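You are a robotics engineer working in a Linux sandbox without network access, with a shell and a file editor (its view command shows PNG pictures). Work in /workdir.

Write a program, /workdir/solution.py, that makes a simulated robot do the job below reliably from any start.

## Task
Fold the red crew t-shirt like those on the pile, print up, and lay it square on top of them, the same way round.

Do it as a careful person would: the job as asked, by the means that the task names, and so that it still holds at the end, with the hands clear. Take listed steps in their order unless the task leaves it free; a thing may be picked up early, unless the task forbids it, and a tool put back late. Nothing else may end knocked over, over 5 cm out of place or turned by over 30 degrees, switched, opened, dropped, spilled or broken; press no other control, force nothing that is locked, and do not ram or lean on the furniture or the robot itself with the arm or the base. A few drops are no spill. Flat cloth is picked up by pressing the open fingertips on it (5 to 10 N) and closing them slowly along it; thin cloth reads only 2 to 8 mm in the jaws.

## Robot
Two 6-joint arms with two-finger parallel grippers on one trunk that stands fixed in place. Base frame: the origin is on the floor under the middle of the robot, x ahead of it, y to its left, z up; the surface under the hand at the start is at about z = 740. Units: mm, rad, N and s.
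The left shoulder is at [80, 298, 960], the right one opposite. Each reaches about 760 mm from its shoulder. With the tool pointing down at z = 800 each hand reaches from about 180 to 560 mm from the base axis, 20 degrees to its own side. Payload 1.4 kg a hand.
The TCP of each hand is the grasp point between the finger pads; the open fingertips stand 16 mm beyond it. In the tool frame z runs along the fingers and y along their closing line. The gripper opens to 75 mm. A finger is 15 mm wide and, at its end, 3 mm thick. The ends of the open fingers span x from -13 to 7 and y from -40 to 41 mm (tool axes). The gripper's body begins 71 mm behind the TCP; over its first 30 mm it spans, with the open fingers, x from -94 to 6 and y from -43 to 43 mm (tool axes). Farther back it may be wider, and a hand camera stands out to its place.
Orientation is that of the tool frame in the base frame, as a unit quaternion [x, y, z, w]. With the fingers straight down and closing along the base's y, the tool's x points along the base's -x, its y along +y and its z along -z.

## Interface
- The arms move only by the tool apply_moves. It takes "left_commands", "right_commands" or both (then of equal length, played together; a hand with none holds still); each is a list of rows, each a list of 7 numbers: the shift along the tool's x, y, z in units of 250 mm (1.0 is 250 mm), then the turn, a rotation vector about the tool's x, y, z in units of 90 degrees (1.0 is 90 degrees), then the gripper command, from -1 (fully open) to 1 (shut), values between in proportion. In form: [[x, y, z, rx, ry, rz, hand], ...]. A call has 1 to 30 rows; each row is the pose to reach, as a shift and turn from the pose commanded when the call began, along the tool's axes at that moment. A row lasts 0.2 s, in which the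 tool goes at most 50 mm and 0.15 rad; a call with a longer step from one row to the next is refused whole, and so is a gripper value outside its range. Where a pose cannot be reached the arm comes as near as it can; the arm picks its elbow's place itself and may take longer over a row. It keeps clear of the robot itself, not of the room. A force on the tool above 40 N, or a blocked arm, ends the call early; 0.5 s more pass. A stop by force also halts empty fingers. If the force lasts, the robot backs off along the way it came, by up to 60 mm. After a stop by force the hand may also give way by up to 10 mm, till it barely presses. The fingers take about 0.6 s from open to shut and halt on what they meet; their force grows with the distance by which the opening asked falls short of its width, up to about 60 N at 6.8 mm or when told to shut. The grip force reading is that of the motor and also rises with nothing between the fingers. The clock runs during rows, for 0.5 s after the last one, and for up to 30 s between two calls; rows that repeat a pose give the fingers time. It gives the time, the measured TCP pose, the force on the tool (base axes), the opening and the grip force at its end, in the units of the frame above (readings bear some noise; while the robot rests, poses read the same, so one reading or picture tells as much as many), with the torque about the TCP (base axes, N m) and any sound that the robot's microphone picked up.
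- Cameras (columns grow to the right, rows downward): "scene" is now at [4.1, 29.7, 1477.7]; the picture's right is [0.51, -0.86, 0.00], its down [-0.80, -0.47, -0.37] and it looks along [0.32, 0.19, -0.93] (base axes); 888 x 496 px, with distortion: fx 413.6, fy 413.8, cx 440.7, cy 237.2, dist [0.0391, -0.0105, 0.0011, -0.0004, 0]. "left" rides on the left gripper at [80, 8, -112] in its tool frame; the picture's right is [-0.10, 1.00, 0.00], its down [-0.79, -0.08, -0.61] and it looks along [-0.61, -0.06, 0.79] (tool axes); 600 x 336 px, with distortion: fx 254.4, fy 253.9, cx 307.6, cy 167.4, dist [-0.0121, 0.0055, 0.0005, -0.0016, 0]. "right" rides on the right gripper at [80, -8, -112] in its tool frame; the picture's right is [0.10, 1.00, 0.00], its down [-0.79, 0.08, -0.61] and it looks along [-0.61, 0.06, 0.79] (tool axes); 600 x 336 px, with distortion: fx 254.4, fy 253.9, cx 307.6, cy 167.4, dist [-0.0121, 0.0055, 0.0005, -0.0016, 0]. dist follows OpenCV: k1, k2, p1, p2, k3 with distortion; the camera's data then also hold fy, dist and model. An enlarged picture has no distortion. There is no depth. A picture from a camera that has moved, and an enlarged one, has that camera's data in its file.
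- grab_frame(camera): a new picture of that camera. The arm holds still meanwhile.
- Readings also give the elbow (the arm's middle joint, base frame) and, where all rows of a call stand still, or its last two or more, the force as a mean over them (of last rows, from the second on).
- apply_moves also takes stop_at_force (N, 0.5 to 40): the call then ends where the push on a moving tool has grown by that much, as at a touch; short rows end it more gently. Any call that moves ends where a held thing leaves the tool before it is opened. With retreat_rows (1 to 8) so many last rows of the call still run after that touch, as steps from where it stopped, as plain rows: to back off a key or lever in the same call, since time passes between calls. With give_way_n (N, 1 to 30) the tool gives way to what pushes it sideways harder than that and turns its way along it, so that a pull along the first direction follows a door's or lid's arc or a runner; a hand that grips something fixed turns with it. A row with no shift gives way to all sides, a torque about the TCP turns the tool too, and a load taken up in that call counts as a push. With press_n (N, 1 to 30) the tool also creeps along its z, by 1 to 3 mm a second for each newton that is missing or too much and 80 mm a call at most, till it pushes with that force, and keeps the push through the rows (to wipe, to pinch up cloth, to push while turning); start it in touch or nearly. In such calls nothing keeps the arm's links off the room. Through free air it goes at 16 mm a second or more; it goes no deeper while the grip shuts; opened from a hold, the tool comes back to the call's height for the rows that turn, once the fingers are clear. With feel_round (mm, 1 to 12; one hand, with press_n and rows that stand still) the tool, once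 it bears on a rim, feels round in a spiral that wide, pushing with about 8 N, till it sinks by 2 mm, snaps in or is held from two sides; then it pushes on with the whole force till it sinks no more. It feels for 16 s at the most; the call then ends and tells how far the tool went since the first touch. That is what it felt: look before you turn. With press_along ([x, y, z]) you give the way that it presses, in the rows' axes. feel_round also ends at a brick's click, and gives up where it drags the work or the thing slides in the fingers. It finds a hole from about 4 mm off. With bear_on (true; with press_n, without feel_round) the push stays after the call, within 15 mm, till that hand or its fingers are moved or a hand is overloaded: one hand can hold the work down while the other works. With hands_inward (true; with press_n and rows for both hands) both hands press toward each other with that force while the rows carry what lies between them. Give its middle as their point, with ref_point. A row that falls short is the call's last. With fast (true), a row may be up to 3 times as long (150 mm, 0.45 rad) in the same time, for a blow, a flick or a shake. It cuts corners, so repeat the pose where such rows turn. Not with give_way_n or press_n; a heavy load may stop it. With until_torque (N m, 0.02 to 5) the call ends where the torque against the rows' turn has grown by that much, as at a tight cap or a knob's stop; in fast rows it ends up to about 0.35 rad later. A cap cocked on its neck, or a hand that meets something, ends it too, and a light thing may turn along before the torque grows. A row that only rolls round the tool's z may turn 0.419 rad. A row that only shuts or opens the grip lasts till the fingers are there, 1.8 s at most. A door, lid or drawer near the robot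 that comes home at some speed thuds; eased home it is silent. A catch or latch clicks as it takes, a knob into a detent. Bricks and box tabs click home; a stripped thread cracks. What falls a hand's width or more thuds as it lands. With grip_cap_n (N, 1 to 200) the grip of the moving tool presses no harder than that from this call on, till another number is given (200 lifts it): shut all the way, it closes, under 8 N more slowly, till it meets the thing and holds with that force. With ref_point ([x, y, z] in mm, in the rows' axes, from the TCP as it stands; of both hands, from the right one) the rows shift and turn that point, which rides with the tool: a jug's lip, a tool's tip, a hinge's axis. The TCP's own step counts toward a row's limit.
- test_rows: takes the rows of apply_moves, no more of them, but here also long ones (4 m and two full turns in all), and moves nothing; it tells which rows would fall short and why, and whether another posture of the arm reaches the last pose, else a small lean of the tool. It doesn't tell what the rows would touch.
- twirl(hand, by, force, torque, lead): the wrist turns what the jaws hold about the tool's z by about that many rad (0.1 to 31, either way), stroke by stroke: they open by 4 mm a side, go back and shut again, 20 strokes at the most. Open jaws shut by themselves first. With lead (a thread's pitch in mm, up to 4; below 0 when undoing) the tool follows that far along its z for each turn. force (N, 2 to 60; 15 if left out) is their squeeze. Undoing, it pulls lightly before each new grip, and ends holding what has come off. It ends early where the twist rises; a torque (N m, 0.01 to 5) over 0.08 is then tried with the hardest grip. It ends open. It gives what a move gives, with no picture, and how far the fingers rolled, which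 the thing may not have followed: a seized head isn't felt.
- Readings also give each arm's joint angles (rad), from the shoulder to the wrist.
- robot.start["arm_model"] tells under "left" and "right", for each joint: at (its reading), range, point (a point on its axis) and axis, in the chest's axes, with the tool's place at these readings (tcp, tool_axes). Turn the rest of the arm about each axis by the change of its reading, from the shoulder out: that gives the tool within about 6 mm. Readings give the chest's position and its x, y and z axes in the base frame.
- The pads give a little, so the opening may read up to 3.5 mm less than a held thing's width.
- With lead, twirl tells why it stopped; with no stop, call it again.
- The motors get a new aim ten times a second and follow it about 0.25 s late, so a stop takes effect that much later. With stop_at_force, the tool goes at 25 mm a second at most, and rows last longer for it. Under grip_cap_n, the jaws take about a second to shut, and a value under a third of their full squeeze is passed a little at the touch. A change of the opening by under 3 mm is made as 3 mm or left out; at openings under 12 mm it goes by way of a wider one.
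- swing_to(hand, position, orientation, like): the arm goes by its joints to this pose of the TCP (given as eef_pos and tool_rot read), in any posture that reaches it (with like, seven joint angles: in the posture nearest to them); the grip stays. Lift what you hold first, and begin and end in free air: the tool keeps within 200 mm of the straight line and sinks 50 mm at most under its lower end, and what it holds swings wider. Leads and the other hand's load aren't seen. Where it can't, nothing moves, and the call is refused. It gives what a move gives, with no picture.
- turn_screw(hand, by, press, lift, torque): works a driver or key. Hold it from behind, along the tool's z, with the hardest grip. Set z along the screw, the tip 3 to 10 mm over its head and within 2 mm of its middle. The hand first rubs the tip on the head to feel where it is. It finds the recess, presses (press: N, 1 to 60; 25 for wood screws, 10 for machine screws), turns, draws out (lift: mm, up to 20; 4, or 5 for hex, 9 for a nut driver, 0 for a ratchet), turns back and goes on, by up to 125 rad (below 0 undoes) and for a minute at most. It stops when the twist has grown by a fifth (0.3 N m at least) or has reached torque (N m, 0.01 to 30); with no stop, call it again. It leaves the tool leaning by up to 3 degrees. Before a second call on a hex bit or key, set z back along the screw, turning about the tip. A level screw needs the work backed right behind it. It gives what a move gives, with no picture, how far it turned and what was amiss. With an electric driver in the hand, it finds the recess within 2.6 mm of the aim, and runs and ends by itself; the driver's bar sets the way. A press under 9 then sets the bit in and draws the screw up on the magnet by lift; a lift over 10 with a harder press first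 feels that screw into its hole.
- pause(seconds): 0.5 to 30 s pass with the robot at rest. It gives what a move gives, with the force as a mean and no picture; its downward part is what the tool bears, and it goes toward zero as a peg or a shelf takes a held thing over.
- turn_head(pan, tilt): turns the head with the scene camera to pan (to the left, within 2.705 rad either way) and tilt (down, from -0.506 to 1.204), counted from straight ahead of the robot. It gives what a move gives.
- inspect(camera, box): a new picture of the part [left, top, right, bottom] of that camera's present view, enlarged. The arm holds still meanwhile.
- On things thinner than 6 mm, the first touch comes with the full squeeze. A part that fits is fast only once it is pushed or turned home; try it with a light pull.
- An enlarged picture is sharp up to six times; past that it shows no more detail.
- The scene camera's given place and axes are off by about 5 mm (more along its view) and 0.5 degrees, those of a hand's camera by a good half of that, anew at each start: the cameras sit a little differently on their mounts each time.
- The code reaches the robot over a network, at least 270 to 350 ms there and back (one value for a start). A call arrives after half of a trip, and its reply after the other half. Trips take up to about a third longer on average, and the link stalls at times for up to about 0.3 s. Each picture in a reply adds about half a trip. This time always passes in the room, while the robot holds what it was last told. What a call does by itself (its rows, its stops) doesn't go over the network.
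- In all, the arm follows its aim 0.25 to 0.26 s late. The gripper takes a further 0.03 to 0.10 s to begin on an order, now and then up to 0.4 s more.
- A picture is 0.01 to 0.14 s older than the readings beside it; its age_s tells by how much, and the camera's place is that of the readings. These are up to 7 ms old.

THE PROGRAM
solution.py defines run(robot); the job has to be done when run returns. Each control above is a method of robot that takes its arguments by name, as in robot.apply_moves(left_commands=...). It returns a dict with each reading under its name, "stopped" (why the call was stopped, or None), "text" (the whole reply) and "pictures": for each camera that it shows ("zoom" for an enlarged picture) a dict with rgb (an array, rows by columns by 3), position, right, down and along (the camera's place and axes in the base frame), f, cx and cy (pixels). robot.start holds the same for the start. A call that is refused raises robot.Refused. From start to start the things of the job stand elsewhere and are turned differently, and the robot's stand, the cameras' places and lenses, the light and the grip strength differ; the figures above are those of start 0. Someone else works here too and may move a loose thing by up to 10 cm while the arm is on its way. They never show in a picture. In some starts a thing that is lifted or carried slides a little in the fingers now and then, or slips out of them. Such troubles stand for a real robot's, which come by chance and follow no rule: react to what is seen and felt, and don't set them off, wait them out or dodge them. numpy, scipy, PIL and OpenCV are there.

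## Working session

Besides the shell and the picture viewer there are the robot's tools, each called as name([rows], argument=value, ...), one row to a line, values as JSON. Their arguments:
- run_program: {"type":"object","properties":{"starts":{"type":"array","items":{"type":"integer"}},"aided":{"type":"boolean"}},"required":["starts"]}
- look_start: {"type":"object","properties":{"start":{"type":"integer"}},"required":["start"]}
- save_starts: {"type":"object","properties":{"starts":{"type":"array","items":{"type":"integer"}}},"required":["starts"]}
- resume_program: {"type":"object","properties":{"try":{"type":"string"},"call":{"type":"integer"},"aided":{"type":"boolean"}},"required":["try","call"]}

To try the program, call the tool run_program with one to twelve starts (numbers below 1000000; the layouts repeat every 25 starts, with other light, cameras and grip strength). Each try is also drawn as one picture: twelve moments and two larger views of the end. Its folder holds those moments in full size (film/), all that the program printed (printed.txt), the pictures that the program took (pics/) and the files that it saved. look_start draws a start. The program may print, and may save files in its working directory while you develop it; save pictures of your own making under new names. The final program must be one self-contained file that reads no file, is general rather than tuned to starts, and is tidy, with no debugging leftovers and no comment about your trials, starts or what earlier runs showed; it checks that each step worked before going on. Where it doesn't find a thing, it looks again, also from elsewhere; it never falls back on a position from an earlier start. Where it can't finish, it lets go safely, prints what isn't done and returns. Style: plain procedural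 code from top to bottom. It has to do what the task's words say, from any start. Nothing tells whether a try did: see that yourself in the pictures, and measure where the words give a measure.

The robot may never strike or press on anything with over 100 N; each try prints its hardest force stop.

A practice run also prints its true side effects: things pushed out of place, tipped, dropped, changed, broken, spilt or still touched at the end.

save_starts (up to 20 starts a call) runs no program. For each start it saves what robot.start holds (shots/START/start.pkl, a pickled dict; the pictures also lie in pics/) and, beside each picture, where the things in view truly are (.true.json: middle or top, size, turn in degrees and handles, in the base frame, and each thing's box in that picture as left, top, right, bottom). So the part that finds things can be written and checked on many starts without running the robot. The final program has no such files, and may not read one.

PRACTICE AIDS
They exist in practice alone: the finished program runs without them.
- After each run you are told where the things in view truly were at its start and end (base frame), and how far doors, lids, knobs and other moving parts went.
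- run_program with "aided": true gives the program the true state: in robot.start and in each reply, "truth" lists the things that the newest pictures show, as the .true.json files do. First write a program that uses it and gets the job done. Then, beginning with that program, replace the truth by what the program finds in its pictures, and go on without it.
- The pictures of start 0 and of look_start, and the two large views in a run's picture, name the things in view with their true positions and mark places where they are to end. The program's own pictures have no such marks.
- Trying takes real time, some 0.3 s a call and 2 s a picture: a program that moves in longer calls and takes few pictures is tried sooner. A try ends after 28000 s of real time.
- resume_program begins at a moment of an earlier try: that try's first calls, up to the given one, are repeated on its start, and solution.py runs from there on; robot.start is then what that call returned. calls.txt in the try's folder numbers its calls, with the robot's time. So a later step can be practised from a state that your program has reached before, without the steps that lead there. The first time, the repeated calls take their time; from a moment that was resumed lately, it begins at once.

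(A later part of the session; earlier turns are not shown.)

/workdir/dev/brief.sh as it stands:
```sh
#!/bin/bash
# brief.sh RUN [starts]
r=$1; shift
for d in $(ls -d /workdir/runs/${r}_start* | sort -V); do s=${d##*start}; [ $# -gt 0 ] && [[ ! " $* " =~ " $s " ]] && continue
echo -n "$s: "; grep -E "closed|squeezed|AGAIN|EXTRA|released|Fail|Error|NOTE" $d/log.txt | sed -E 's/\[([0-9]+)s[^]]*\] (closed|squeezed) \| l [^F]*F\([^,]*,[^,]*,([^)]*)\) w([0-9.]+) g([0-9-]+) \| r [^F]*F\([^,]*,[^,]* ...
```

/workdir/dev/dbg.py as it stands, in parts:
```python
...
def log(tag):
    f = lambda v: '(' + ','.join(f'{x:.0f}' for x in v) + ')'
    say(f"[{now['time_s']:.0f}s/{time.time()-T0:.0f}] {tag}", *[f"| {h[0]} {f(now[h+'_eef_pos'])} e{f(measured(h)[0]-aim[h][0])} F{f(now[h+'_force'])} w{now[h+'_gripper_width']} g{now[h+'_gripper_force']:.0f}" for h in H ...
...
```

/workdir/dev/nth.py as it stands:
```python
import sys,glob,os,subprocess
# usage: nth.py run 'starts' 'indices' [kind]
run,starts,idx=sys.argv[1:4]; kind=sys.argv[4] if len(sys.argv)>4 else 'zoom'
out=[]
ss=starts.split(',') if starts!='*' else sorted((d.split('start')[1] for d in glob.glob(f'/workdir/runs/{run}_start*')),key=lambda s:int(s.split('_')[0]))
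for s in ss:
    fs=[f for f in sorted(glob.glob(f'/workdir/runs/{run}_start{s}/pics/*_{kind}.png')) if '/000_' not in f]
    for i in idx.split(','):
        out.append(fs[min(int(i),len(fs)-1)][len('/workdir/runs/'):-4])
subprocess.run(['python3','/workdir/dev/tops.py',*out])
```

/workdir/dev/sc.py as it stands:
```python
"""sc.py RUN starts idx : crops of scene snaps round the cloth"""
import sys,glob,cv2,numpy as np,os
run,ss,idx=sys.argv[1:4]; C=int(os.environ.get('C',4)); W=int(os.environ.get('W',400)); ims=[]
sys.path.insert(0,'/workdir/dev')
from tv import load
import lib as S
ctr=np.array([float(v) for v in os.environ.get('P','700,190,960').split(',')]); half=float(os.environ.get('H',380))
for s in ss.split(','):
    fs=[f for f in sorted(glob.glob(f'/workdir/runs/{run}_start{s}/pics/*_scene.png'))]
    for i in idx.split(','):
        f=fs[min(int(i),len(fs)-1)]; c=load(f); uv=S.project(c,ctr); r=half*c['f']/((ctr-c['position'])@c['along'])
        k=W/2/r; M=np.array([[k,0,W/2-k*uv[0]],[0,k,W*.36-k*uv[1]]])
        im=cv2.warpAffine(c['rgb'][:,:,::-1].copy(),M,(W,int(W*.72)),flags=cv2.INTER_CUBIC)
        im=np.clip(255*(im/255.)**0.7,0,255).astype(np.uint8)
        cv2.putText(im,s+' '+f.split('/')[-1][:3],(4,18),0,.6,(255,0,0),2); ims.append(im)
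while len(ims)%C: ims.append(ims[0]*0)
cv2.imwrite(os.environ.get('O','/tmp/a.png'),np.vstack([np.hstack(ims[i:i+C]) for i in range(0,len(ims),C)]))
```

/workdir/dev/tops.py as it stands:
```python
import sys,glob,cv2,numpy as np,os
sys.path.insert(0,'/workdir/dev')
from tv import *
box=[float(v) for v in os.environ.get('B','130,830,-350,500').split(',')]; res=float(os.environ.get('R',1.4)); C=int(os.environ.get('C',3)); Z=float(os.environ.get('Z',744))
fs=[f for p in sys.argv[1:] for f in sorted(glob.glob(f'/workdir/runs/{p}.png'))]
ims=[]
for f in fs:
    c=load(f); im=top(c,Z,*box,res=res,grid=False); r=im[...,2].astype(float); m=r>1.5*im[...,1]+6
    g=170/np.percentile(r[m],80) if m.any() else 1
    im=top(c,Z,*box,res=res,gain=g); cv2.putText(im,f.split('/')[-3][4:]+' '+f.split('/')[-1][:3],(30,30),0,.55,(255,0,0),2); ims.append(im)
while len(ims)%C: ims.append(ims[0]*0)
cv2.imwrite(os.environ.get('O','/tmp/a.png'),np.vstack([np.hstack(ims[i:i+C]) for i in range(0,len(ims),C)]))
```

```bash
cd /workdir; grep -n -A16 "^VARIANTS" dev/e6.py dev/e7.py | cut -c1-200; bash dev/brief.sh 009 | cut -c1-330; bash dev/brief.sh 010 | cut -c1-330; sed -n '/^def spread/,/^def [a-z_]*push/p' dev/e7.py | cut -c1-200 | head -80
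```

```text
dev/e6.py:116:VARIANTS = {
dev/e6.py-117-    0: dict(S=0, style=0, open=60, inset=22, tilt=25, path=0, speed=32, st=177),
dev/e6.py-118-    1: dict(S=25, style=0, open=75, inset=22, tilt=25, path=1, speed=32, st=177),
dev/e6.py-119-    2: dict(S=50, style=0, open=50, inset=22, tilt=0, path=0, speed=48, st=177),
dev/e6.py-120-    3: dict(S=0, style=1, open=75, inset=28, tilt=25, path=1, speed=48, st=177),
dev/e6.py-121-    4: dict(S=25, style=1, open=60, inset=18, tilt=40, path=0, speed=32, st=172),
dev/e6.py-122-    5: dict(S=50, style=1, open=50, inset=18, tilt=25, path=1, speed=32, st=172),
dev/e6.py-123-    6: dict(S=0, style=0, open=50, inset=28, tilt=0, path=0, speed=48, st=177),
dev/e6.py-124-    7: dict(S=25, style=0, open=60, inset=28, tilt=25, path=1, speed=48, st=177),
dev/e6.py-125-    8: dict(S=50, style=0, open=75, inset=22, tilt=40, path=0, speed=22, st=177),
dev/e6.py-126-    9: dict(S=0, style=1, open=60, inset=22, tilt=0, path=1, speed=22, st=177),
dev/e6.py-127-    10: dict(S=25, style=1, open=50, inset=22, tilt=25, path=0, speed=32, st=177),
dev/e6.py-128-    13: dict(S=50, style=1, open=60, inset=22, tilt=25, path=1, speed=32, st=177),
dev/e6.py-129-}
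dev/e6.py-130-
dev/e6.py-131-def run(robot):
dev/e6.py-132-    note(robot.start)
--
dev/e7.py:121:VARIANTS = {
dev/e7.py-122-    0: dict(style=0, open=75, inset=30, st=165, depth=(235, 205), o1=60, cap=45),
dev/e7.py-123-    1: dict(style=1, open=75, inset=30, st=165, depth=(250, 212), o1=60, cap=200),
dev/e7.py-124-    2: dict(style=2, open=75, inset=30, st=165, depth=(205, 160), o1=46, cap=100),
dev/e7.py-125-    3: dict(style=0, open=60, inset=30, st=165, depth=(250, 205), o1=75, cap=45),
dev/e7.py-126-    4: dict(style=1, open=60, inset=30, st=165, depth=(235, 205), o1=60, cap=200),
dev/e7.py-127-    5: dict(style=2, open=60, inset=30, st=165, depth=(250, 212), o1=60, cap=100),
dev/e7.py-128-    6: dict(style=0, open=75, inset=36, st=165, depth=(205, 160), o1=46, cap=45),
dev/e7.py-129-    7: dict(style=1, open=75, inset=36, st=165, depth=(250, 205), o1=75, cap=45),
dev/e7.py-130-    8: dict(style=2, open=75, inset=36, st=165, depth=(235, 205), o1=60, cap=45),
dev/e7.py-131-    9: dict(style=0, open=60, inset=36, st=165, depth=(250, 212), o1=60, cap=45),
dev/e7.py-132-    10: dict(style=1, open=60, inset=36, st=165, depth=(205, 160), o1=46, cap=45),
dev/e7.py-133-    11: dict(style=2, open=60, inset=36, st=165, depth=(250, 205), o1=75, cap=45),
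dev/e7.py-134-}
dev/e7.py-135-
dev/e7.py-136-def run(robot):
dev/e7.py-137-    note(robot.start)
0: @17 2.3(8N,g60) 3.9(7N,g60) | @47 2.9(8N,g60) 2.1(7N,g60) | @92 4.7(8N,g46) 3.1(8N,g54)    EXTRA None {'right hand out of reach, approached as far as the arm can': 'row 3 (row 3: the arm would meet the other arm; short by 23.0 mm and 0.07 
1: @15 3.4(4N,g58) 2.6(6N,g59) | @44 1.9(5N,g58) 2.9(8N,g58) | @89 3.6(8N,g42) 4.1(6N,g58) | 
2: @16 2.5(9N,g43) 3.8(8N,g59) | @49 0.0(5N,g1) 2.6(6N,g59) @57 1.7(8N,g59) 2.6(-1N,g60) | @101 3.4(11N,g59) 3.2(9N,g60) | 
3: @14 4.8(7N,g50) 4.3(6N,g50) | @43 2.9(8N,g50) 2.0(7N,g51) | @90 6.6(8N,g8) 6.4(8N,g9) | 
4: @16 4.9(8N,g45) 4.3(10N,g59) | @46 2.3(7N,g58) 2.0(8N,g58) | @91 4.7(8N,g48) 2.9(8N,g45)    EXTRA None {'the left forearm leant on something, up to 5 N': ''} | 
5: @15 2.8(7N,g56) 1.8(6N,g56) | @45 1.8(6N,g56) 0.0(5N,g32) @53 1.8(0N,g57) 2.8(6N,g53) |    EXTRA None {'right hand out of reach, approached as far as the arm can': 'row 2 (row 2: the arm would meet the other arm; short by 27.0 mm and 0.07    EXTRA None {'right hand out of reach, approached as far as the arm can': 'row 2 (row 
6: @14 5.2(6N,g50) 3.2(8N,g50) | @42 2.0(8N,g50) 3.2(6N,g41) | @88 4.0(7N,g14) 3.2(9N,g16) | 
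7: @15 3.4(6N,g53) 2.2(7N,g59) | @45 2.8(6N,g59) 3.1(8N,g54) | @90 5.3(9N,g58) 3.4(9N,g59) | 
8: @18 2.8(5N,g54) 0.0(4N,g1) @30 2.8(-1N,g54) 0.0(4N,g18) @37 2.8(-1N,g54) 3.2(8N,g48) | @69 2.2(7N,g54) 2.0(6N,g54) |    EXTRA None {'right hand out of reach, approached as far as the arm can': 'row 1 (row 1: the arm would meet the other arm; short by 26.0 mm and 0.05    EXTRA None {'right hand out of reach, approached as far 
9: @16 3.6(5N,g51) 2.3(7N,g51) | @54 3.3(7N,g48) 2.0(7N,g52) |    EXTRA None {'right hand out of reach, approached as far as the arm can': 'row 2 (row 2: the arm would meet the other arm; short by 27.0 mm and 0.08    EXTRA None {'right hand out of reach, approached as far as the arm can': 'row 2 (row 2: the arm would meet the ot
10: @16 2.7(7N,g54) 3.7(6N,g54) | @50 2.0(8N,g54) 3.4(8N,g46) | @94 4.1(8N,g43) 3.1(7N,g54) | 
13: @16 2.2(4N,g60) 4.2(6N,g49) | @46 1.8(9N,g60) 2.1(8N,g46) | @91 5.2(7N,g47) 4.6(8N,g44) | 
0: @17 4.2(7N,g60) 2.3(8N,g60) | @47 1.6(7N,g60) 1.8(5N,g60) | @93 3.4(10N,g59) 5.5(7N,g57) | 
1: @15 3.6(8N,g59) 2.9(8N,g58) | AGAIN @42 2.6(6N,g58) 2.9(9N,g58) | @69 2.4(8N,g58) 2.2(7N,g58) | @118 8.6(9N,g9) 6.7(8N,g15) squeezed@119 8.6(9N,g10) 6.7(8N,g15)    EXTRA None {'the left forearm leant on something, up to 4 N': ''} | 
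2: @15 2.6(8N,g59) 2.3(8N,g59) | @44 1.8(7N,g59) 3.2(7N,g60) | @91 6.6(9N,g47) 7.4(10N,g12) squeezed@92 6.6(9N,g47) 7.4(9N,g12)    EXTRA None {'left hand out of reach, approached as far as the arm can': "row 1 (row 1: the arm would meet the robot's body; short by 1.0 mm and 0.1    EXTRA None {'left hand out of reach, approached 
3: @18 4.1(7N,g16) 3.6(7N,g15) squeezed@19 4.1(8N,g16) 3.6(7N,g15) | @49 2.4(6N,g44) 2.7(9N,g30) | @96 7.0(8N,g35) 6.2(10N,g35) | 
4: @19 5.0(9N,g9) 3.2(6N,g18) squeezed@20 5.0(9N,g9) 3.2(7N,g18) | AGAIN @48 2.7(8N,g58) 3.1(5N,g58) | @81 3.6(7N,g19) 3.1(7N,g45) squeezed@82 3.6(8N,g19) 3.1(6N,g44) | @130 6.3(10N,g25) 4.9(9N,g58) squeezed@131 6.3(9N,g25) 4.9(9N,g58) | 
5: @18 3.2(6N,g56) 4.0(6N,g14) squeezed@20 3.2(7N,g56) 4.0(7N,g14) | AGAIN @52 3.0(7N,g55) 2.0(9N,g56) | @82 3.5(7N,g42) 2.2(6N,g48) | @131 6.2(8N,g29) 4.5(6N,g56) squeezed@132 6.2(9N,g29) 4.5(7N,g56) | 
6: @14 2.8(8N,g50) 2.4(7N,g50) | @47 5.6(9N,g6) 3.6(8N,g40) squeezed@48 5.6(9N,g6) 3.6(8N,g39) | @96 5.6(8N,g49) 7.2(8N,g18) squeezed@97 5.6(9N,g49) 7.2(8N,g18) | 
7: @16 3.4(8N,g58) 3.4(3N,g45) | @46 3.9(11N,g48) 1.7(8N,g59) | @93 5.0(8N,g51) 3.6(8N,g59) | 
8: @15 4.4(6N,g54) 2.2(7N,g42) | @43 2.4(8N,g54) 3.2(7N,g54) | @88 4.4(9N,g54) 6.8(9N,g47) | 
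9: @17 3.6(7N,g51) 2.6(8N,g51) | AGAIN @50 2.0(8N,g51) 2.6(6N,g50) | @79 2.3(7N,g50) 1.7(7N,g49) |     raise Failed("a place to pinch is out of reach") <run_path>.Failed: a place to pinch is out of reach 
10: @16 2.4(9N,g54) 2.4(6N,g54) | @48 2.7(12N,g54) 2.0(9N,g42) |    EXTRA None {'left hand out of reach, approached as far as the arm can': 'row 13 (row 13: the arm would meet the other arm; short by 14.0 mm and 0.0    EXTRA None {'the left forearm leant on something, up to 14 N': ''}    EXTRA None {'left hand out of reach, appr
11: @16 3.8(7N,g59) 3.5(8N,g59) | @46 2.3(9N,g59) 2.1(8N,g59) | @89 4.9(10N,g58) 4.9(8N,g54) | 
```

```bash
cd /workdir; ls runs/009_start0/pics/*scene.png runs/010_start1/pics/*scene.png; sed -n 1,75p dev/e7.py | cut -c1-200; python3 dev/sc.py 009 0,1,2,3,4,5,6,7,8,9,10,13 3
```

```text
runs/009_start0/pics/000_scene.png
runs/009_start0/pics/004_scene.png
runs/009_start0/pics/015_scene.png
runs/009_start0/pics/032_scene.png
runs/010_start1/pics/000_scene.png
runs/010_start1/pics/003_scene.png
runs/010_start1/pics/013_scene.png
runs/010_start1/pics/029_scene.png
runs/010_start1/pics/046_scene.png
runs/010_start1/pics/072_scene.png
runs/010_start1/pics/074_scene.png
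runs/010_start1/pics/076_scene.png

HALF = 138.0

def turned(v, degrees):
    return heading(degrees)[0] * v + heading(degrees)[1] * left_of(v)

def pile_edge(pile):
    return max((pile[0] + a * 190 * pile[1] + 150 * left_of(pile[1]))[1] for a in (-1, 1))

def hang_and_lay(robot, end, turn, span, drop, yaw, path):
    ways = {}
    for h in HANDS:
        p, last = tip_of(h), end + SIDE[h] * span / 2 * heading(turn + 90)
        ways[h] = [(max(p[0] + 20, 290), p[1], TABLE + 90, yaw_of(h))]
        ways[h] += [(*(last + ahead * heading(turn)), TABLE + z, yaw + turn) for ahead, z in [(290, drop - 60), (370, drop + 60), *path]]
    carry(robot, {h: w[:4] for h, w in ways.items()})
    snap(robot)
    carry(robot, {h: w[4:] for h, w in ways.items()}, step=32)
    let_go(robot, HANDS)
    park(robot)

def shake_top(robot, pile, shirt, mark, depth, opening):
    emblem, up = mark
    spots = {}
    for h in HANDS:
        out = SIDE[h] * left_of(up)
        inner = emblem - depth[h == 'right'] * up
        while True:
            spot = inner + (run_length(shirt, inner, out) - 14) * out
            if spot[0] > 235:
                break
            inner = inner + 5 * up
        spots[h] = spot, angle_of(up), -out
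    pinch(robot, spots, opening=opening)
    d = np.mean(depth) - 240
    hang_and_lay(robot, np.array([235 - d, max(pile_edge(pile) + 290, 60)]), 0, 430, 440 + d, 0, [(465 + d, 480 + d), (445 + d, 430 + d), (245 + d, 275 + d), (35, 110), (0, 14)])

def half_fold(robot, pile, shirt, mark):
    emblem, up = mark
    spots = {}
    for h in HANDS:
        out = SIDE[h] * left_of(up)
        inner = emblem - P['st'] * up
        reach = run_length(shirt, inner, out)
        say('waist', h, reach, run_length(shirt, emblem + 78 * out, up))
        spots[h] = inner + (reach - 20) * out, angle_of(up) + 90, -out
    pinch(robot, spots, opening=36)
    hang_and_lay(robot, np.array([268.0, 195.0]), -5, 450, 345, 90, [(465, 390), (470, 372), (450, 345), (255, 282), (20, 45), (0, 14)])

def side_folds(robot, pile, shirt, mark):
    emblem, up = mark
    right = -left_of(up)
    chest = emblem + HALF * right
    say('panel', mark, 'waist', [run_length(shirt, emblem + s * right, -up) for s in (-138, 0, 138)], 'top', [run_length(shirt, emblem + s * right, up) for s in (-215, -138, -78, 0, 78, 138, 215)],
        'sides', [(run_length(shirt, emblem + s * up, -right), run_length(shirt, emblem + s * up, right)) for s in (-140, -50, 50)])
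    low = run_length(shirt, chest, -up)
    high = min(run_length(shirt, chest, up), 167)
    a, b = -(low - 20), high - P['inset']
    pinch(robot, {'left': (chest + a * up, -20, up), 'right': (chest + b * up, angle_of(up) + 20, -up)}, opening=P['open'])
    along = pile[1]
    middle = pile[0] - 3 * along - 3 * left_of(along)
    slant = {'right': (25,)}
    path = [[(-40, 520), (-30, 490), (170, 290), (170, 235)],
            [(-120, 510), (-70, 385), (185, 315), (185, 235)],
            [(-120, 510), (-70, 385), (215, 290), (190, 235)]][P['style']]
    path += [(-85, 60), (-143, 20)]
    ways = {}
    for h, s in (('left', a - 5), ('right', b + 5)):
        ways[h] = [(*(chest + s * up - 50 * right + [20, 0]), TABLE + 110, yaw_of(h)), (*(emblem + s * heading(-20) + [20, -20]), TABLE + 330, -20 - 20 * SIDE[h]),
                   (*(emblem + s * heading(-30) + [20, -120]), PILE_TOP + 520, -30 - 20 * SIDE[h])]
        ways[h] += [(*(middle + s * along + lateral * left_of(along)), PILE_TOP + z, angle_of(along) - 20 * SIDE[h]) for lateral, z in path]
    carry(robot, {h: w[:4] for h, w in ways.items()}, step=32, slant=slant)
    snap(robot)
    carry(robot, {h: w[4:7] for h, w in ways.items()}, step=25, slant=slant)
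    snap(robot)
```

View /tmp/a.png

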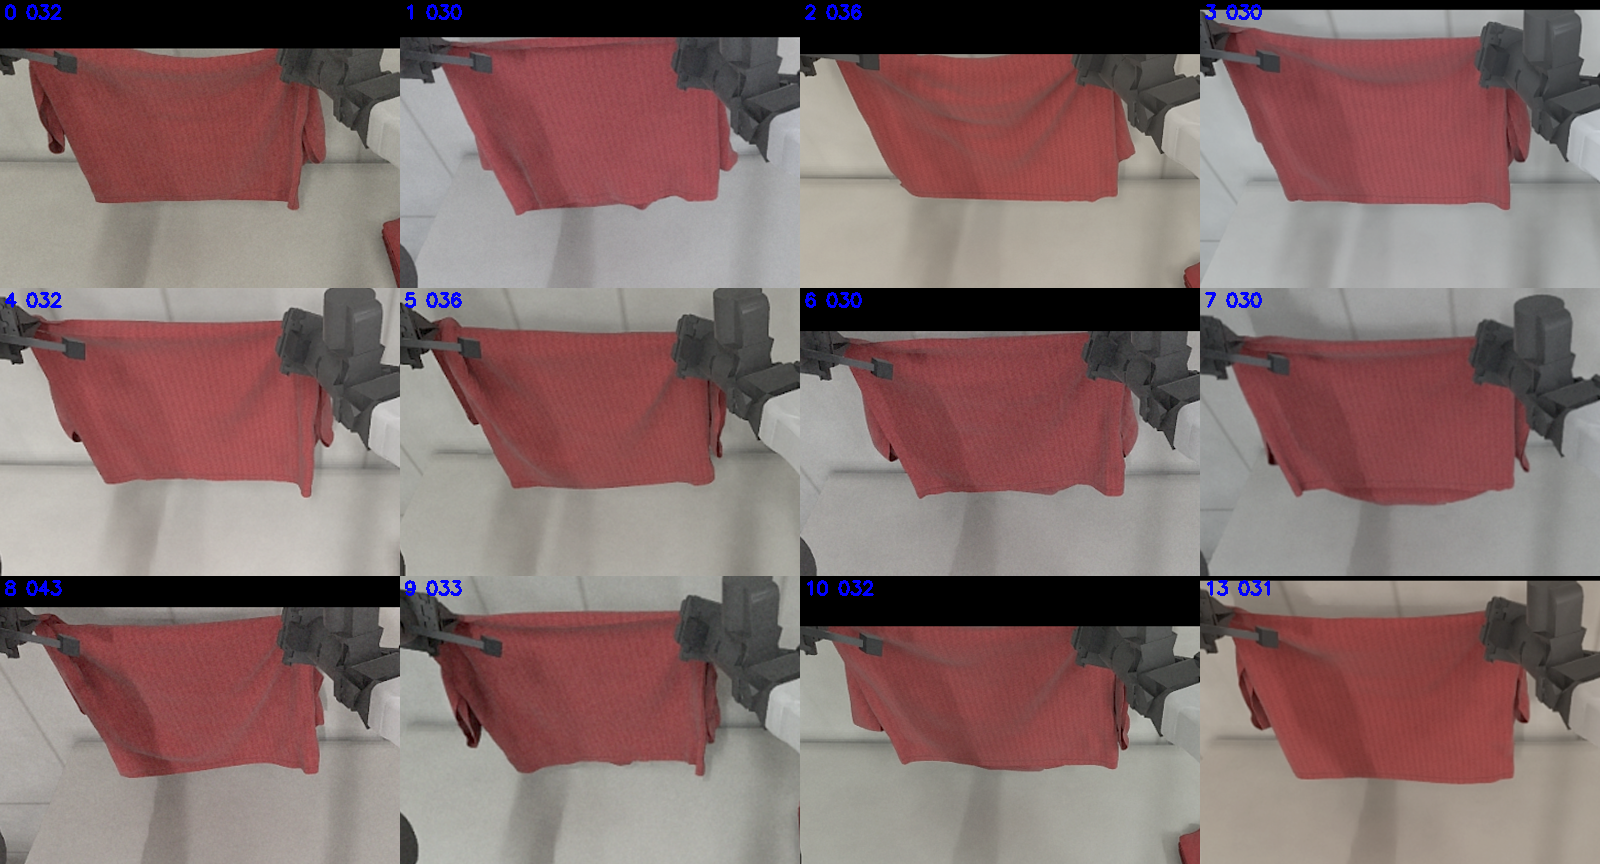

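```bash
cd /workdir; sed -n 1,52p dev/e6.py | cut -c1-220; grep -n -A28 "^def pinch(" dev/lib6.py | cut -c1-200; for s in 0 1 2 3 4 5 6 7 8 9 10 13; do echo -n "$s: "; grep -E "released" -A1 runs/009_start$s/log.txt | grep -E "truth" | head -2 | sed -E 's/.*(own_corners: ...[^]]*]..[^]]*]).*/\1/' | tr '\n' ' '; echo; done;  B=150,760,-260,520 R=2 C=4 python3 dev/nth.py 009 0,1,2,3,4,5,6,7,8,9,10,13 1
```

```text
HALF = 138.0

def turned(v, degrees):
    return heading(degrees)[0] * v + heading(degrees)[1] * left_of(v)

def pile_edge(pile):
    return max((pile[0] + a * 190 * pile[1] + 150 * left_of(pile[1]))[1] for a in (-1, 1))

def hang_and_lay(robot, middle, span, drop, yaw, path):
    ways = {}
    for h in HANDS:
        p, y = tip_of(h), middle + SIDE[h] * span / 2
        ways[h] = [(max(p[0] + 20, 290), p[1], TABLE + 90, yaw_of(h)), (540, y, TABLE + drop - 60, yaw), (620, y, TABLE + drop + 60, yaw)]
        ways[h] += [(x, y, TABLE + z, yaw) for x, z in path]
    carry(robot, {h: w[:4] for h, w in ways.items()})
    snap(robot)
    carry(robot, {h: w[4:] for h, w in ways.items()}, step=P['speed'])
    let_go(robot, HANDS)
    park(robot)

def shake_top(robot, pile, shirt, mark):
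    emblem, up = mark
    points = GRID[morph(shirt, cv2.MORPH_OPEN, 10)]
    spots = {}
    out = -left_of(up)
    corner = points[np.argmax(points @ (out - 0.5 * up))]
    inner = corner + 28 * up - 60 * out
    spots['right'] = inner + (run_length(shirt, inner, out) - 16) * out, angle_of(up), -out
    inner = emblem - 255 * up
    spots['left'] = inner - (run_length(shirt, inner, -out) - 14) * out, angle_of(up), out
    pinch(robot, spots, opening=46)
    hang_and_lay(robot, max(pile_edge(pile) + 290, 60), 425, 440, 0, [(700, 480), (680, 430), (480, 275), (270, 125), (235, 14)])

def half_fold(robot, pile, shirt, mark):
    emblem, up = mark
    spots = {}
    for h in HANDS:
        out = SIDE[h] * left_of(up)
        inner = emblem - P['st'] * up
        reach = run_length(shirt, inner, out)
        say('waist', h, reach, run_length(shirt, emblem + 78 * out, up))
        spots[h] = inner + (reach - 20) * out, angle_of(up) + 90, -out
    pinch(robot, spots, opening=36)
    path = [[(735, 400), (740, 372), (560, 289), (295, 48), (260, 14)], [(735, 400), (740, 380), (715, 345), (520, 280), (280, 45), (260, 14)]][P['path']]
    hang_and_lay(robot, 200, 450, 355, 90, path)

def side_folds(robot, pile, shirt, mark):
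    emblem, up = mark
    right = -left_of(up)
    chest = emblem + HALF * right
    say('panel', mark, 'waist', [run_length(shirt, emblem + s * right, -up) for s in (-138, 0, 138)], 'top', [run_length(shirt, emblem + s * right, up) for s in (-215, -138, -78, 0, 78, 138, 215)],
221:def pinch(robot, spots, opening=42.0, surface=TABLE):
222-    """spots: hand -> (xy, yaw, the way into the cloth)"""
223-    for attempt in range(4):
224-        places = {h: xy + 6.0 * attempt * inward for h, (xy, _, inward) in spots.items()}
225-        poses = {h: pinch_pose(h, places[h], spots[h][1], surface) for h in spots}
226-        say('pinch', {h: (places[h].round(), round(spots[h][1]), poses[h] and (round(poses[h][1]), round(np.degrees(np.arccos(-poses[h][0][2, 2] * .999999))))) for h in spots})
227-        if any(p is None for p in poses.values()):
228-            raise Failed("a place to pinch is out of reach")
229-        touch = {h: at(xy, surface + 3.0 + 6.0 * (np.linalg.norm(from_shoulder(h, xy)) / 620.0) ** 2) - poses[h][0] @ TIP for h, xy in places.items()}
230-        width = opening + 6.0 * attempt
231-        if attempt == 0:
232-            carry(robot, {h: [(max(places[h][0], 280), places[h][1], surface + 134, poses[h][1])] for h in spots}, step=49, opening=width)
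233-        move(robot, {h: [(touch[h] + [0, 0, 55], poses[h][0])] for h in spots}, opening=width)
234-        log('hover')
235-        move(robot, {h: [(touch[h] + [0, 0, dz], poses[h][0]) for dz in (32, 17, 8, 2)]
236-                     + [pressed(h, touch[h] - [0, 0, force / 2], poses[h][0], force) for force in (2.0, 4.0, 6.0)] for h in spots})
237-        log('touched')
238-        more = {h: np.clip(P['force'] + attempt - now[h + "_force"][2], 0.0, 6.0) for h in spots}
239-        rows = {h: [(*pressed(h, touch[h] - [0, 0, 3 + more[h] / 2], poses[h][0], 6.0 + more[h] * share), g)
240-                    for share, g in ((0.5, width), (1.0, width), (1.0, 0.0))] for h in spots}
241-        send(robot, rows, grip_cap_n=45)
242-        log('closed')
243-        move(robot, {h: [(touch[h] + [0, 0, 14], poses[h][0])] for h in spots}, step=20)
244-        log('raised')
245-        spots = {h: spots[h] for h in spots if not holds(h)}
246-        if not spots:
247-            return
248-    raise Failed("the fingers do not get hold of the cloth")
249-
0: 
1: 
2: 
3: 
4: 
5: 
6: 
7: 
8: 
9: 
10: 
13: 
```

View /tmp/a.png

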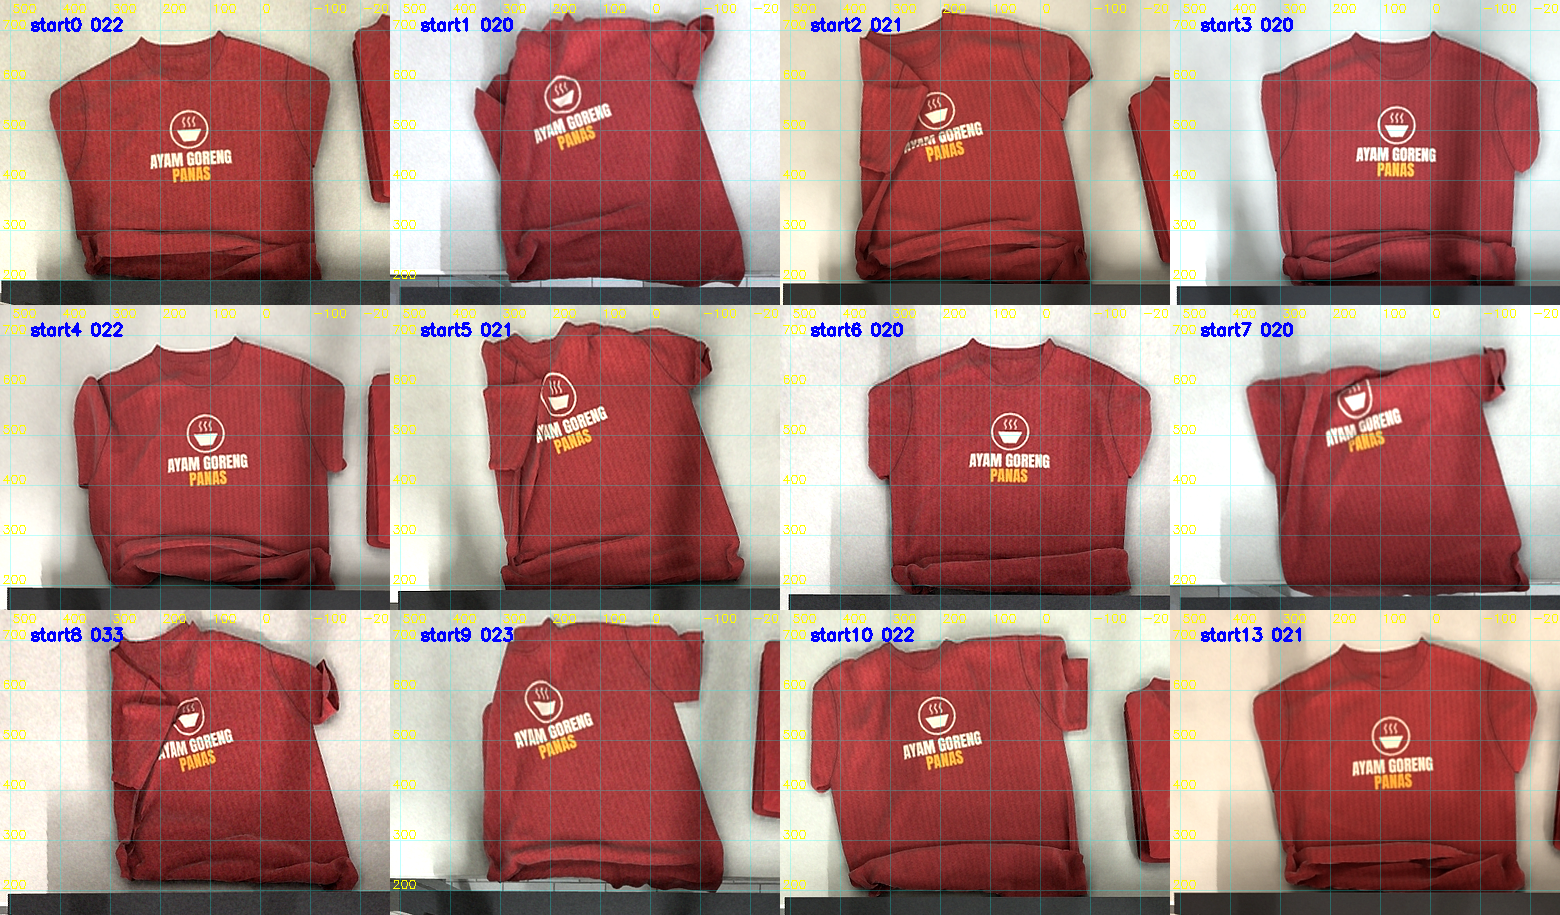

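```bash
cd /workdir; python3 - <<'E'
import re,subprocess,cv2,numpy as np,os
ims=[]
for s in range(12):
    i=4 if s in (1,4,5,9) else 3
    subprocess.run(f'C=1 O=/tmp/x.png python3 dev/sc.py 010 {s} {i}',shell=True); ims.append(cv2.imread('/tmp/x.png'))
cv2.imwrite('/tmp/b.png',np.vstack([np.hstack(ims[i:i+4]) for i in (0,4,8)]))
ims=[]
for s in range(12):
    i=2 if s in (1,4,5,9) else 1
    subprocess.run(f'B=150,730,-260,540 R=2 C=1 O=/tmp/x.png python3 dev/nth.py 010 {s} {i}',shell=True); ims.append(cv2.imread('/tmp/x.png'))
cv2.imwrite('/tmp/a.png',np.vstack([np.hstack(ims[i:i+4]) for i in (0,4,8)]))
E
```

```text
(no output)
```

View /tmp/a.png

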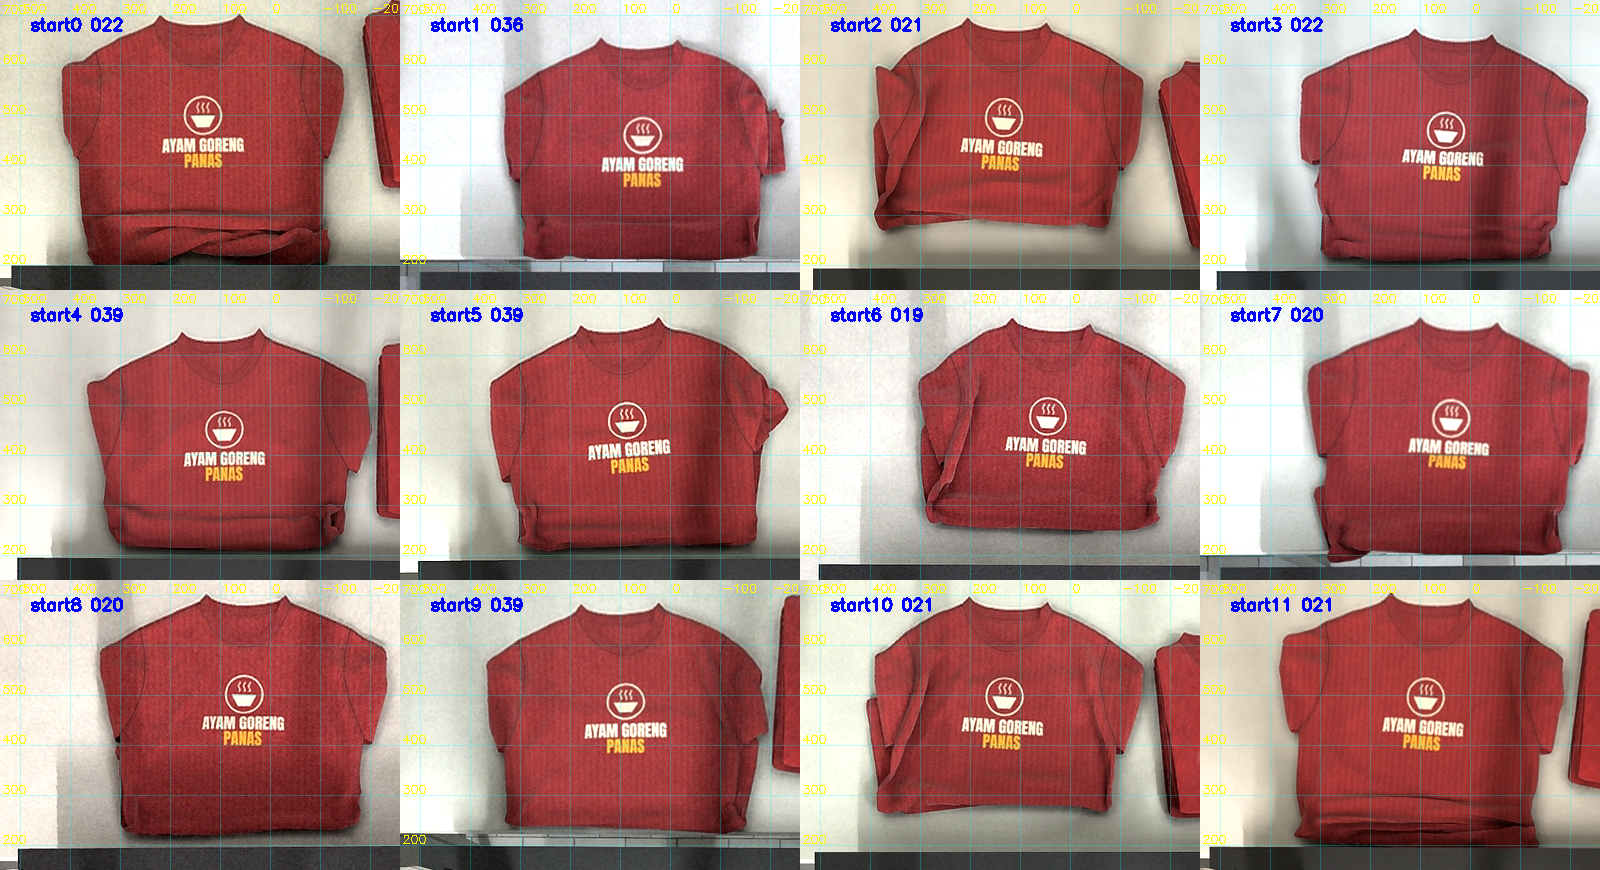

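View /tmp/b.png

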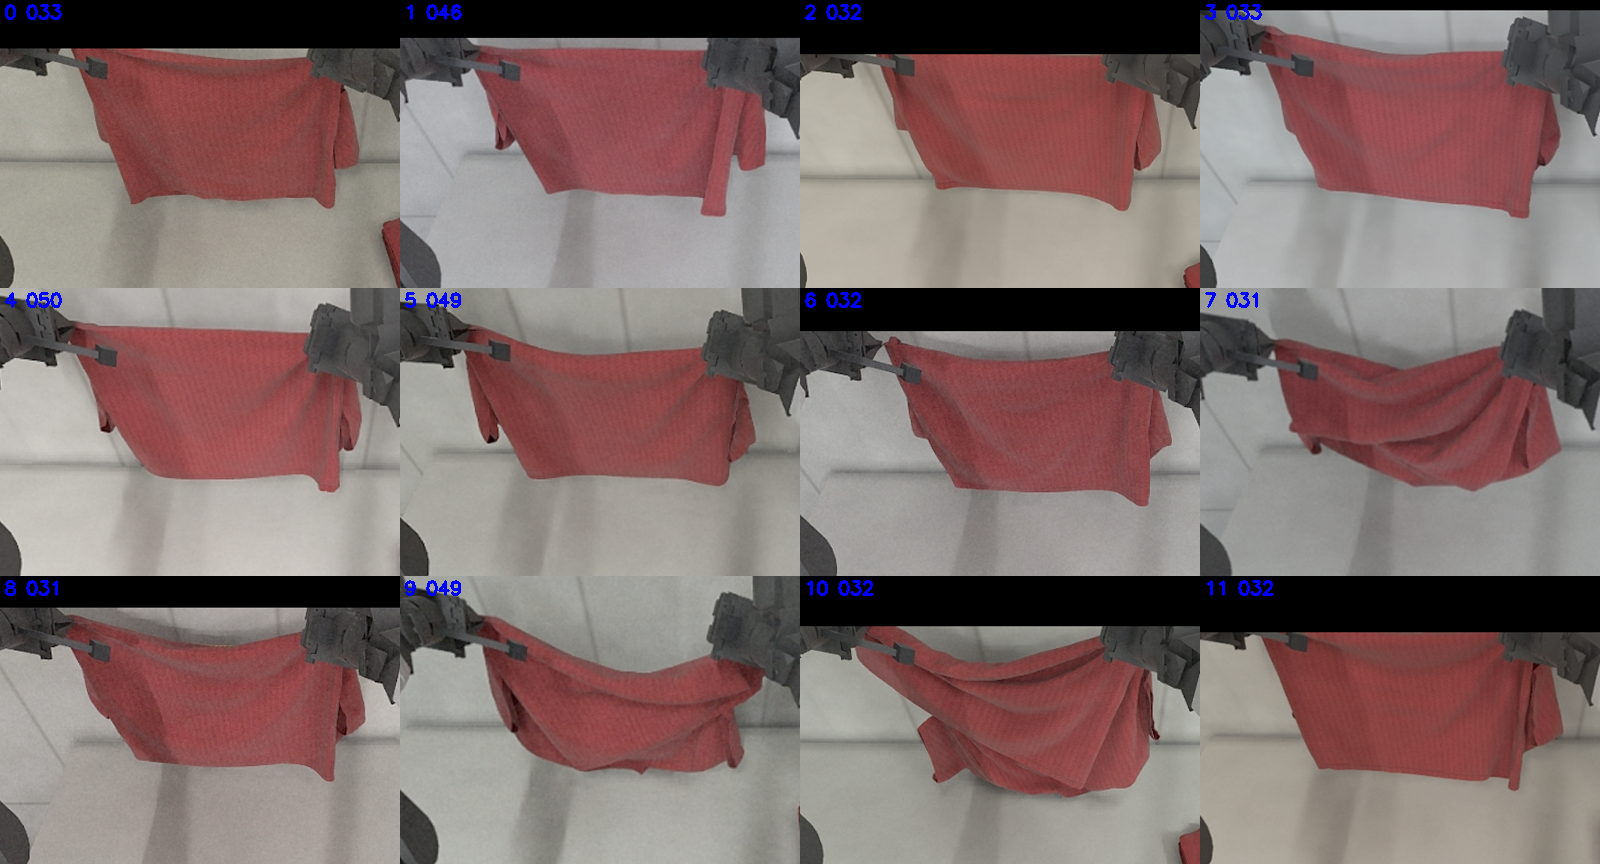

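```bash
cd /workdir; cat > dev/tru.py <<'E'
"""true bundle in the true pile frame"""
import sys,re,glob,numpy as np
run=sys.argv[1]
for d in sorted(glob.glob(f'/workdir/runs/{run}_start*'),key=lambda d:int(d.split('start')[1])):
    L=open(d+'/log.txt').read().split('\n'); k=[i for i,l in enumerate(L) if 'NOTE check' in l]
    if not k: continue
    for k in k:
        sh=[l for l in L[:k] if 'own_corners' in l]
        if not sh: continue
        sh=sh[-1]; pl=[l for l in L[:k+4] if re.search(r'769\], yaw',l)][-1]
        num=lambda key,l:np.array(eval(re.search(key+r': (\[.*?\])(, [a-z]|\})',l).group(1)),float)
        c=num('centre',pl)[:2]; a=np.radians(float(re.search(r'yaw: (-?\d+)',pl).group(1))+90); up=np.array([np.cos(a),np.sin(a)]); M=np.array([up,[-up[1],up[0]]])
        f=lambda P:' '.join('(%4.0f,%4.0f)'%tuple(M@(p[:2]-c)) for p in np.atleast_2d(P))
        cs=num(' corners',sh); r=(cs[:,:2]-c)@M.T; cs=cs[np.argsort(np.arctan2(r[:,1],r[:,0]))]
        print('%3s'%d.split('start')[1],'NR FR FL NL',f(cs),'neck',f(num('neck',sh)),'hem',f(num('own_corners',sh)[:2]),'slv',f(num('own_corners',sh)[2:]),re.search(r'top_z: (\d+)',sh).group(1),L[k][11:])
E
python3 dev/tru.py 011; for s in 0 7 12 13 15 16 17 18 19; do echo $s; tac runs/011_start$s/log.txt | grep -E "hanging|down|raised" | head -3 | tac| cut -c1-150; done
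```

```text
  0 NR FR FL NL (-174,-129) ( 129,-125) ( 130, 126) (-210, 124) neck ( 139,  14) hem (  73, -13) ( 109, -45) slv (   7,  56) ( -15, -87) 818 [-29.  11.] 6 [ 166. -221.  138. -140.]
  7 NR FR FL NL (-198,-111) ( 140,-124) ( 125, 149) (-190, 123) neck ( 153,  -9) hem ( 134,  60) (  88, -39) slv (  13,  65) (  28, -53) 817 [-15.  -6.] 2 [ 179. -195.  150. -144.]
  9 NR FR FL NL (-193,-120) ( 115,-133) ( 118, 132) (-224, 130) neck ( 134,   1) hem (-202, -82) ( -71, 105) slv (  10,  46) (   7, -69) 838 [-4. -6.] -8 [ 164. -257.  139. -146.]
 12 NR FR FL NL (-200, -96) ( 136,-124) ( 130, 139) (-196, 120) neck ( 151,   5) hem ( 114,  48) (  96, -18) slv (  34,  67) (  24, -74) 821 [-11.   1.] 2 [ 183. -197.  144. -141.]
 13 NR FR FL NL (-186,-120) ( 119,-135) ( 116, 134) (-199, 100) neck ( 140,  23) hem ( 123,   6) ( 109, -88) slv (  29,  38) (  -6, -86) 823 [-20.   5.] 7 [ 169. -202.  138. -146.]
 15 NR FR FL NL (-192, -99) ( 122,-127) ( 131, 132) (-190, 121) neck ( 142,   9) hem ( 105,  15) ( 114, -61) slv (  32,  46) (  12, -73) 822 [-24.   5.] 6 [ 171. -203.  142. -144.]
 16 NR FR FL NL (-184,-136) ( 126,-116) ( 148, 108) (-215, 106) neck ( 138,  30) hem (  79, -34) (  96, -76) slv (   7,  45) ( -20, -97) 823 [-27.  10.] 8 [ 164. -212.  136. -151.]
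 17 NR FR FL NL (-187,-129) ( 128,-133) ( 132, 131) (-196, 114) neck ( 148,   4) hem (  98, -17) ( 115, -66) slv (   0,  46) (  12, -80) 821 [-19.   1.] 4 [ 177. -195.  138. -151.]
 18 NR FR FL NL (-176,-107) ( 134,-126) ( 132, 135) (-180, 120) neck ( 149,   3) hem ( 143,  83) (  84,  15) slv (  34,  71) (  20, -73) 825 [-11.   4.] 5 [ 181. -196.  143. -147.]
 19 NR FR FL NL (-206,-117) ( 139,-141) ( 142, 114) (-203, 107) neck ( 164, -25) hem (  33, -30) (  41, -28) slv (  21,  29) (  31, -66) 830 [ -1. -16.] -4 [ 195. -205.  137. -162.]
0
[100s/1854] raised | l (280,103,772) e(2,1,-2) F(0,1,-0) w4.4 g52 | r (550,69,777) e(3,0,3) F(7,7,-1) w5.5 g55
[108s/2197] hanging | l (350,-264,1263) e(20,3,-21) F(-1,7,-7) w4.2 g51 | r (572,-407,1288) e(-4,6,-1) F(-4,3,-2) w4.9 g52
[118s/2687] down | l (350,-250,820) e(9,2,10) F(-2,6,1) w3.9 g50 | r (595,-386,815) e(3,10,2) F(4,0,0) w4.9 g52
7
[100s/1552] raised | l (266,101,773) e(2,-0,-1) F(0,1,0) w5.9 g51 | r (533,81,770) e(-9,7,-4) F(8,7,-2) w5.6 g52
[109s/1846] hanging | l (289,-283,1266) e(19,2,-19) F(0,8,-8) w5.6 g49 | r (511,-444,1282) e(-9,16,-8) F(1,2,4) w5.3 g51
[118s/2255] down | l (293,-276,823) e(11,-4,13) F(4,-7,-0) w5.6 g49 | r (530,-430,808) e(-7,16,-4) F(4,2,-0) w5.3 g51
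12
[166s/3155] raised | l (254,95,772) e(-1,-0,-3) F(0,-0,-0) w7.3 g22 | r (531,80,770) e(-5,3,-5) F(7,6,-2) w6.5 g15
[175s/3492] hanging | l (304,-282,1272) e(7,0,-12) F(5,-9,4) w6.2 g17 | r (535,-453,1280) e(-4,4,-9) F(1,1,3) w6.0 g14
[184s/3842] down | l (318,-271,820) e(9,-3,10) F(-2,7,2) w6.2 g16 | r (554,-431,806) e(-3,12,-6) F(8,0,-0) w6.0 g14
13
[99s/1545] raised | l (269,99,775) e(-0,-1,0) F(0,-0,-1) w5.3 g46 | r (535,74,770) e(-3,2,-5) F(-3,-3,-0) w4.8 g52
[108s/1816] hanging | l (289,-267,1270) e(12,2,-15) F(1,4,-6) w5.0 g45 | r (494,-445,1288) e(-10,14,-3) F(-6,5,-7) w4.6 g50
[117s/2259] down | l (299,-262,823) e(8,-5,12) F(4,-9,0) w5.0 g44 | r (519,-435,811) e(-3,10,-1) F(1,1,2) w4.6 g50
15
[107s/1777] raised | l (266,101,773) e(1,2,-1) F(0,1,-1) w5.4 g53 | r (537,78,772) e(-3,3,-3) F(-1,-0,-1) w5.0 g56
[116s/2116] hanging | l (277,-265,1272) e(17,1,-14) F(0,7,-9) w5.0 g51 | r (495,-434,1286) e(-7,12,-4) F(0,2,4) w5.0 g55
[125s/2524] down | l (283,-259,824) e(10,-4,13) F(-1,5,1) w5.0 g52 | r (517,-418,811) e(-3,13,-2) F(5,2,-0) w5.0 g56
16
[100s/1541] raised | l (275,104,776) e(-1,1,1) F(-0,0,-2) w4.3 g46 | r (542,80,776) e(-2,4,1) F(8,8,-2) w5.0 g54
[108s/1820] hanging | l (287,-256,1269) e(14,5,-17) F(3,-4,1) w4.0 g44 | r (488,-432,1289) e(-7,10,-3) F(-4,4,-5) w4.7 g54
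[118s/2258] down | l (291,-251,826) e(5,-1,15) F(-3,7,0) w4.0 g44 | r (516,-419,811) e(2,9,-1) F(6,0,1) w4.7 g54
17
[96s/1587] raised | l (275,102,774) e(1,2,0) F(2,0,-2) w3.8 g58 | r (540,71,774) e(-1,2,-1) F(-6,-4,0) w5.0 g58
[105s/1892] hanging | l (339,-277,1259) e(19,4,-25) F(-0,6,-8) w3.6 g57 | r (548,-451,1286) e(-7,9,-3) F(-1,2,2) w4.6 g56
[114s/2314] down | l (341,-267,820) e(9,1,10) F(-1,7,1) w3.6 g58 | r (572,-439,810) e(-1,7,-2) F(3,1,1) w4.6 g56
18
[231s/4097] raised | l (258,96,773) e(-0,0,-1) F(1,0,-0) w4.2 g59 | r (535,80,765) e(-5,4,-10) F(-5,-4,0) w4.6 g60
[240s/4362] hanging | l (303,-276,1272) e(13,2,-12) F(0,5,-7) w4.2 g59 | r (511,-463,1278) e(-4,13,-13) F(2,1,6) w4.6 g60
[250s/4650] down | l (315,-270,827) e(12,-4,16) F(-2,9,1) w4.2 g58 | r (531,-446,803) e(-3,17,-9) F(2,1,0) w4.6 g61
19
[375s/5839] raised | l (244,102,775) e(0,-0,1) F(1,-0,-1) w3.6 g59 | r (530,71,777) e(-1,7,2) F(3,4,-1) w3.6 g52
[384s/6036] hanging | l (263,-245,1275) e(14,1,-12) F(-0,5,-8) w3.4 g59 | r (487,-442,1289) e(-14,12,-2) F(-4,3,-3) w3.6 g52
[393s/6238] down | l (270,-242,826) e(7,-5,13) F(0,5,-0) w3.4 g59 | r (512,-424,808) e(-7,15,-5) F(0,2,1) w3.6 g52
```

```bash
cd /workdir; R=0.85 C=3 python3 dev/fin.py 011 0,7,13,15,16,17 -4; ls runs/011_start17/film
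```

```text
00_0s.png
01_13s.png
02_27s.png
03_38s.png
04_50s.png
05_56s.png
06_75s.png
07_87s.png
08_103s.png
09_114s.png
10_134s.png
11_143s.png
```

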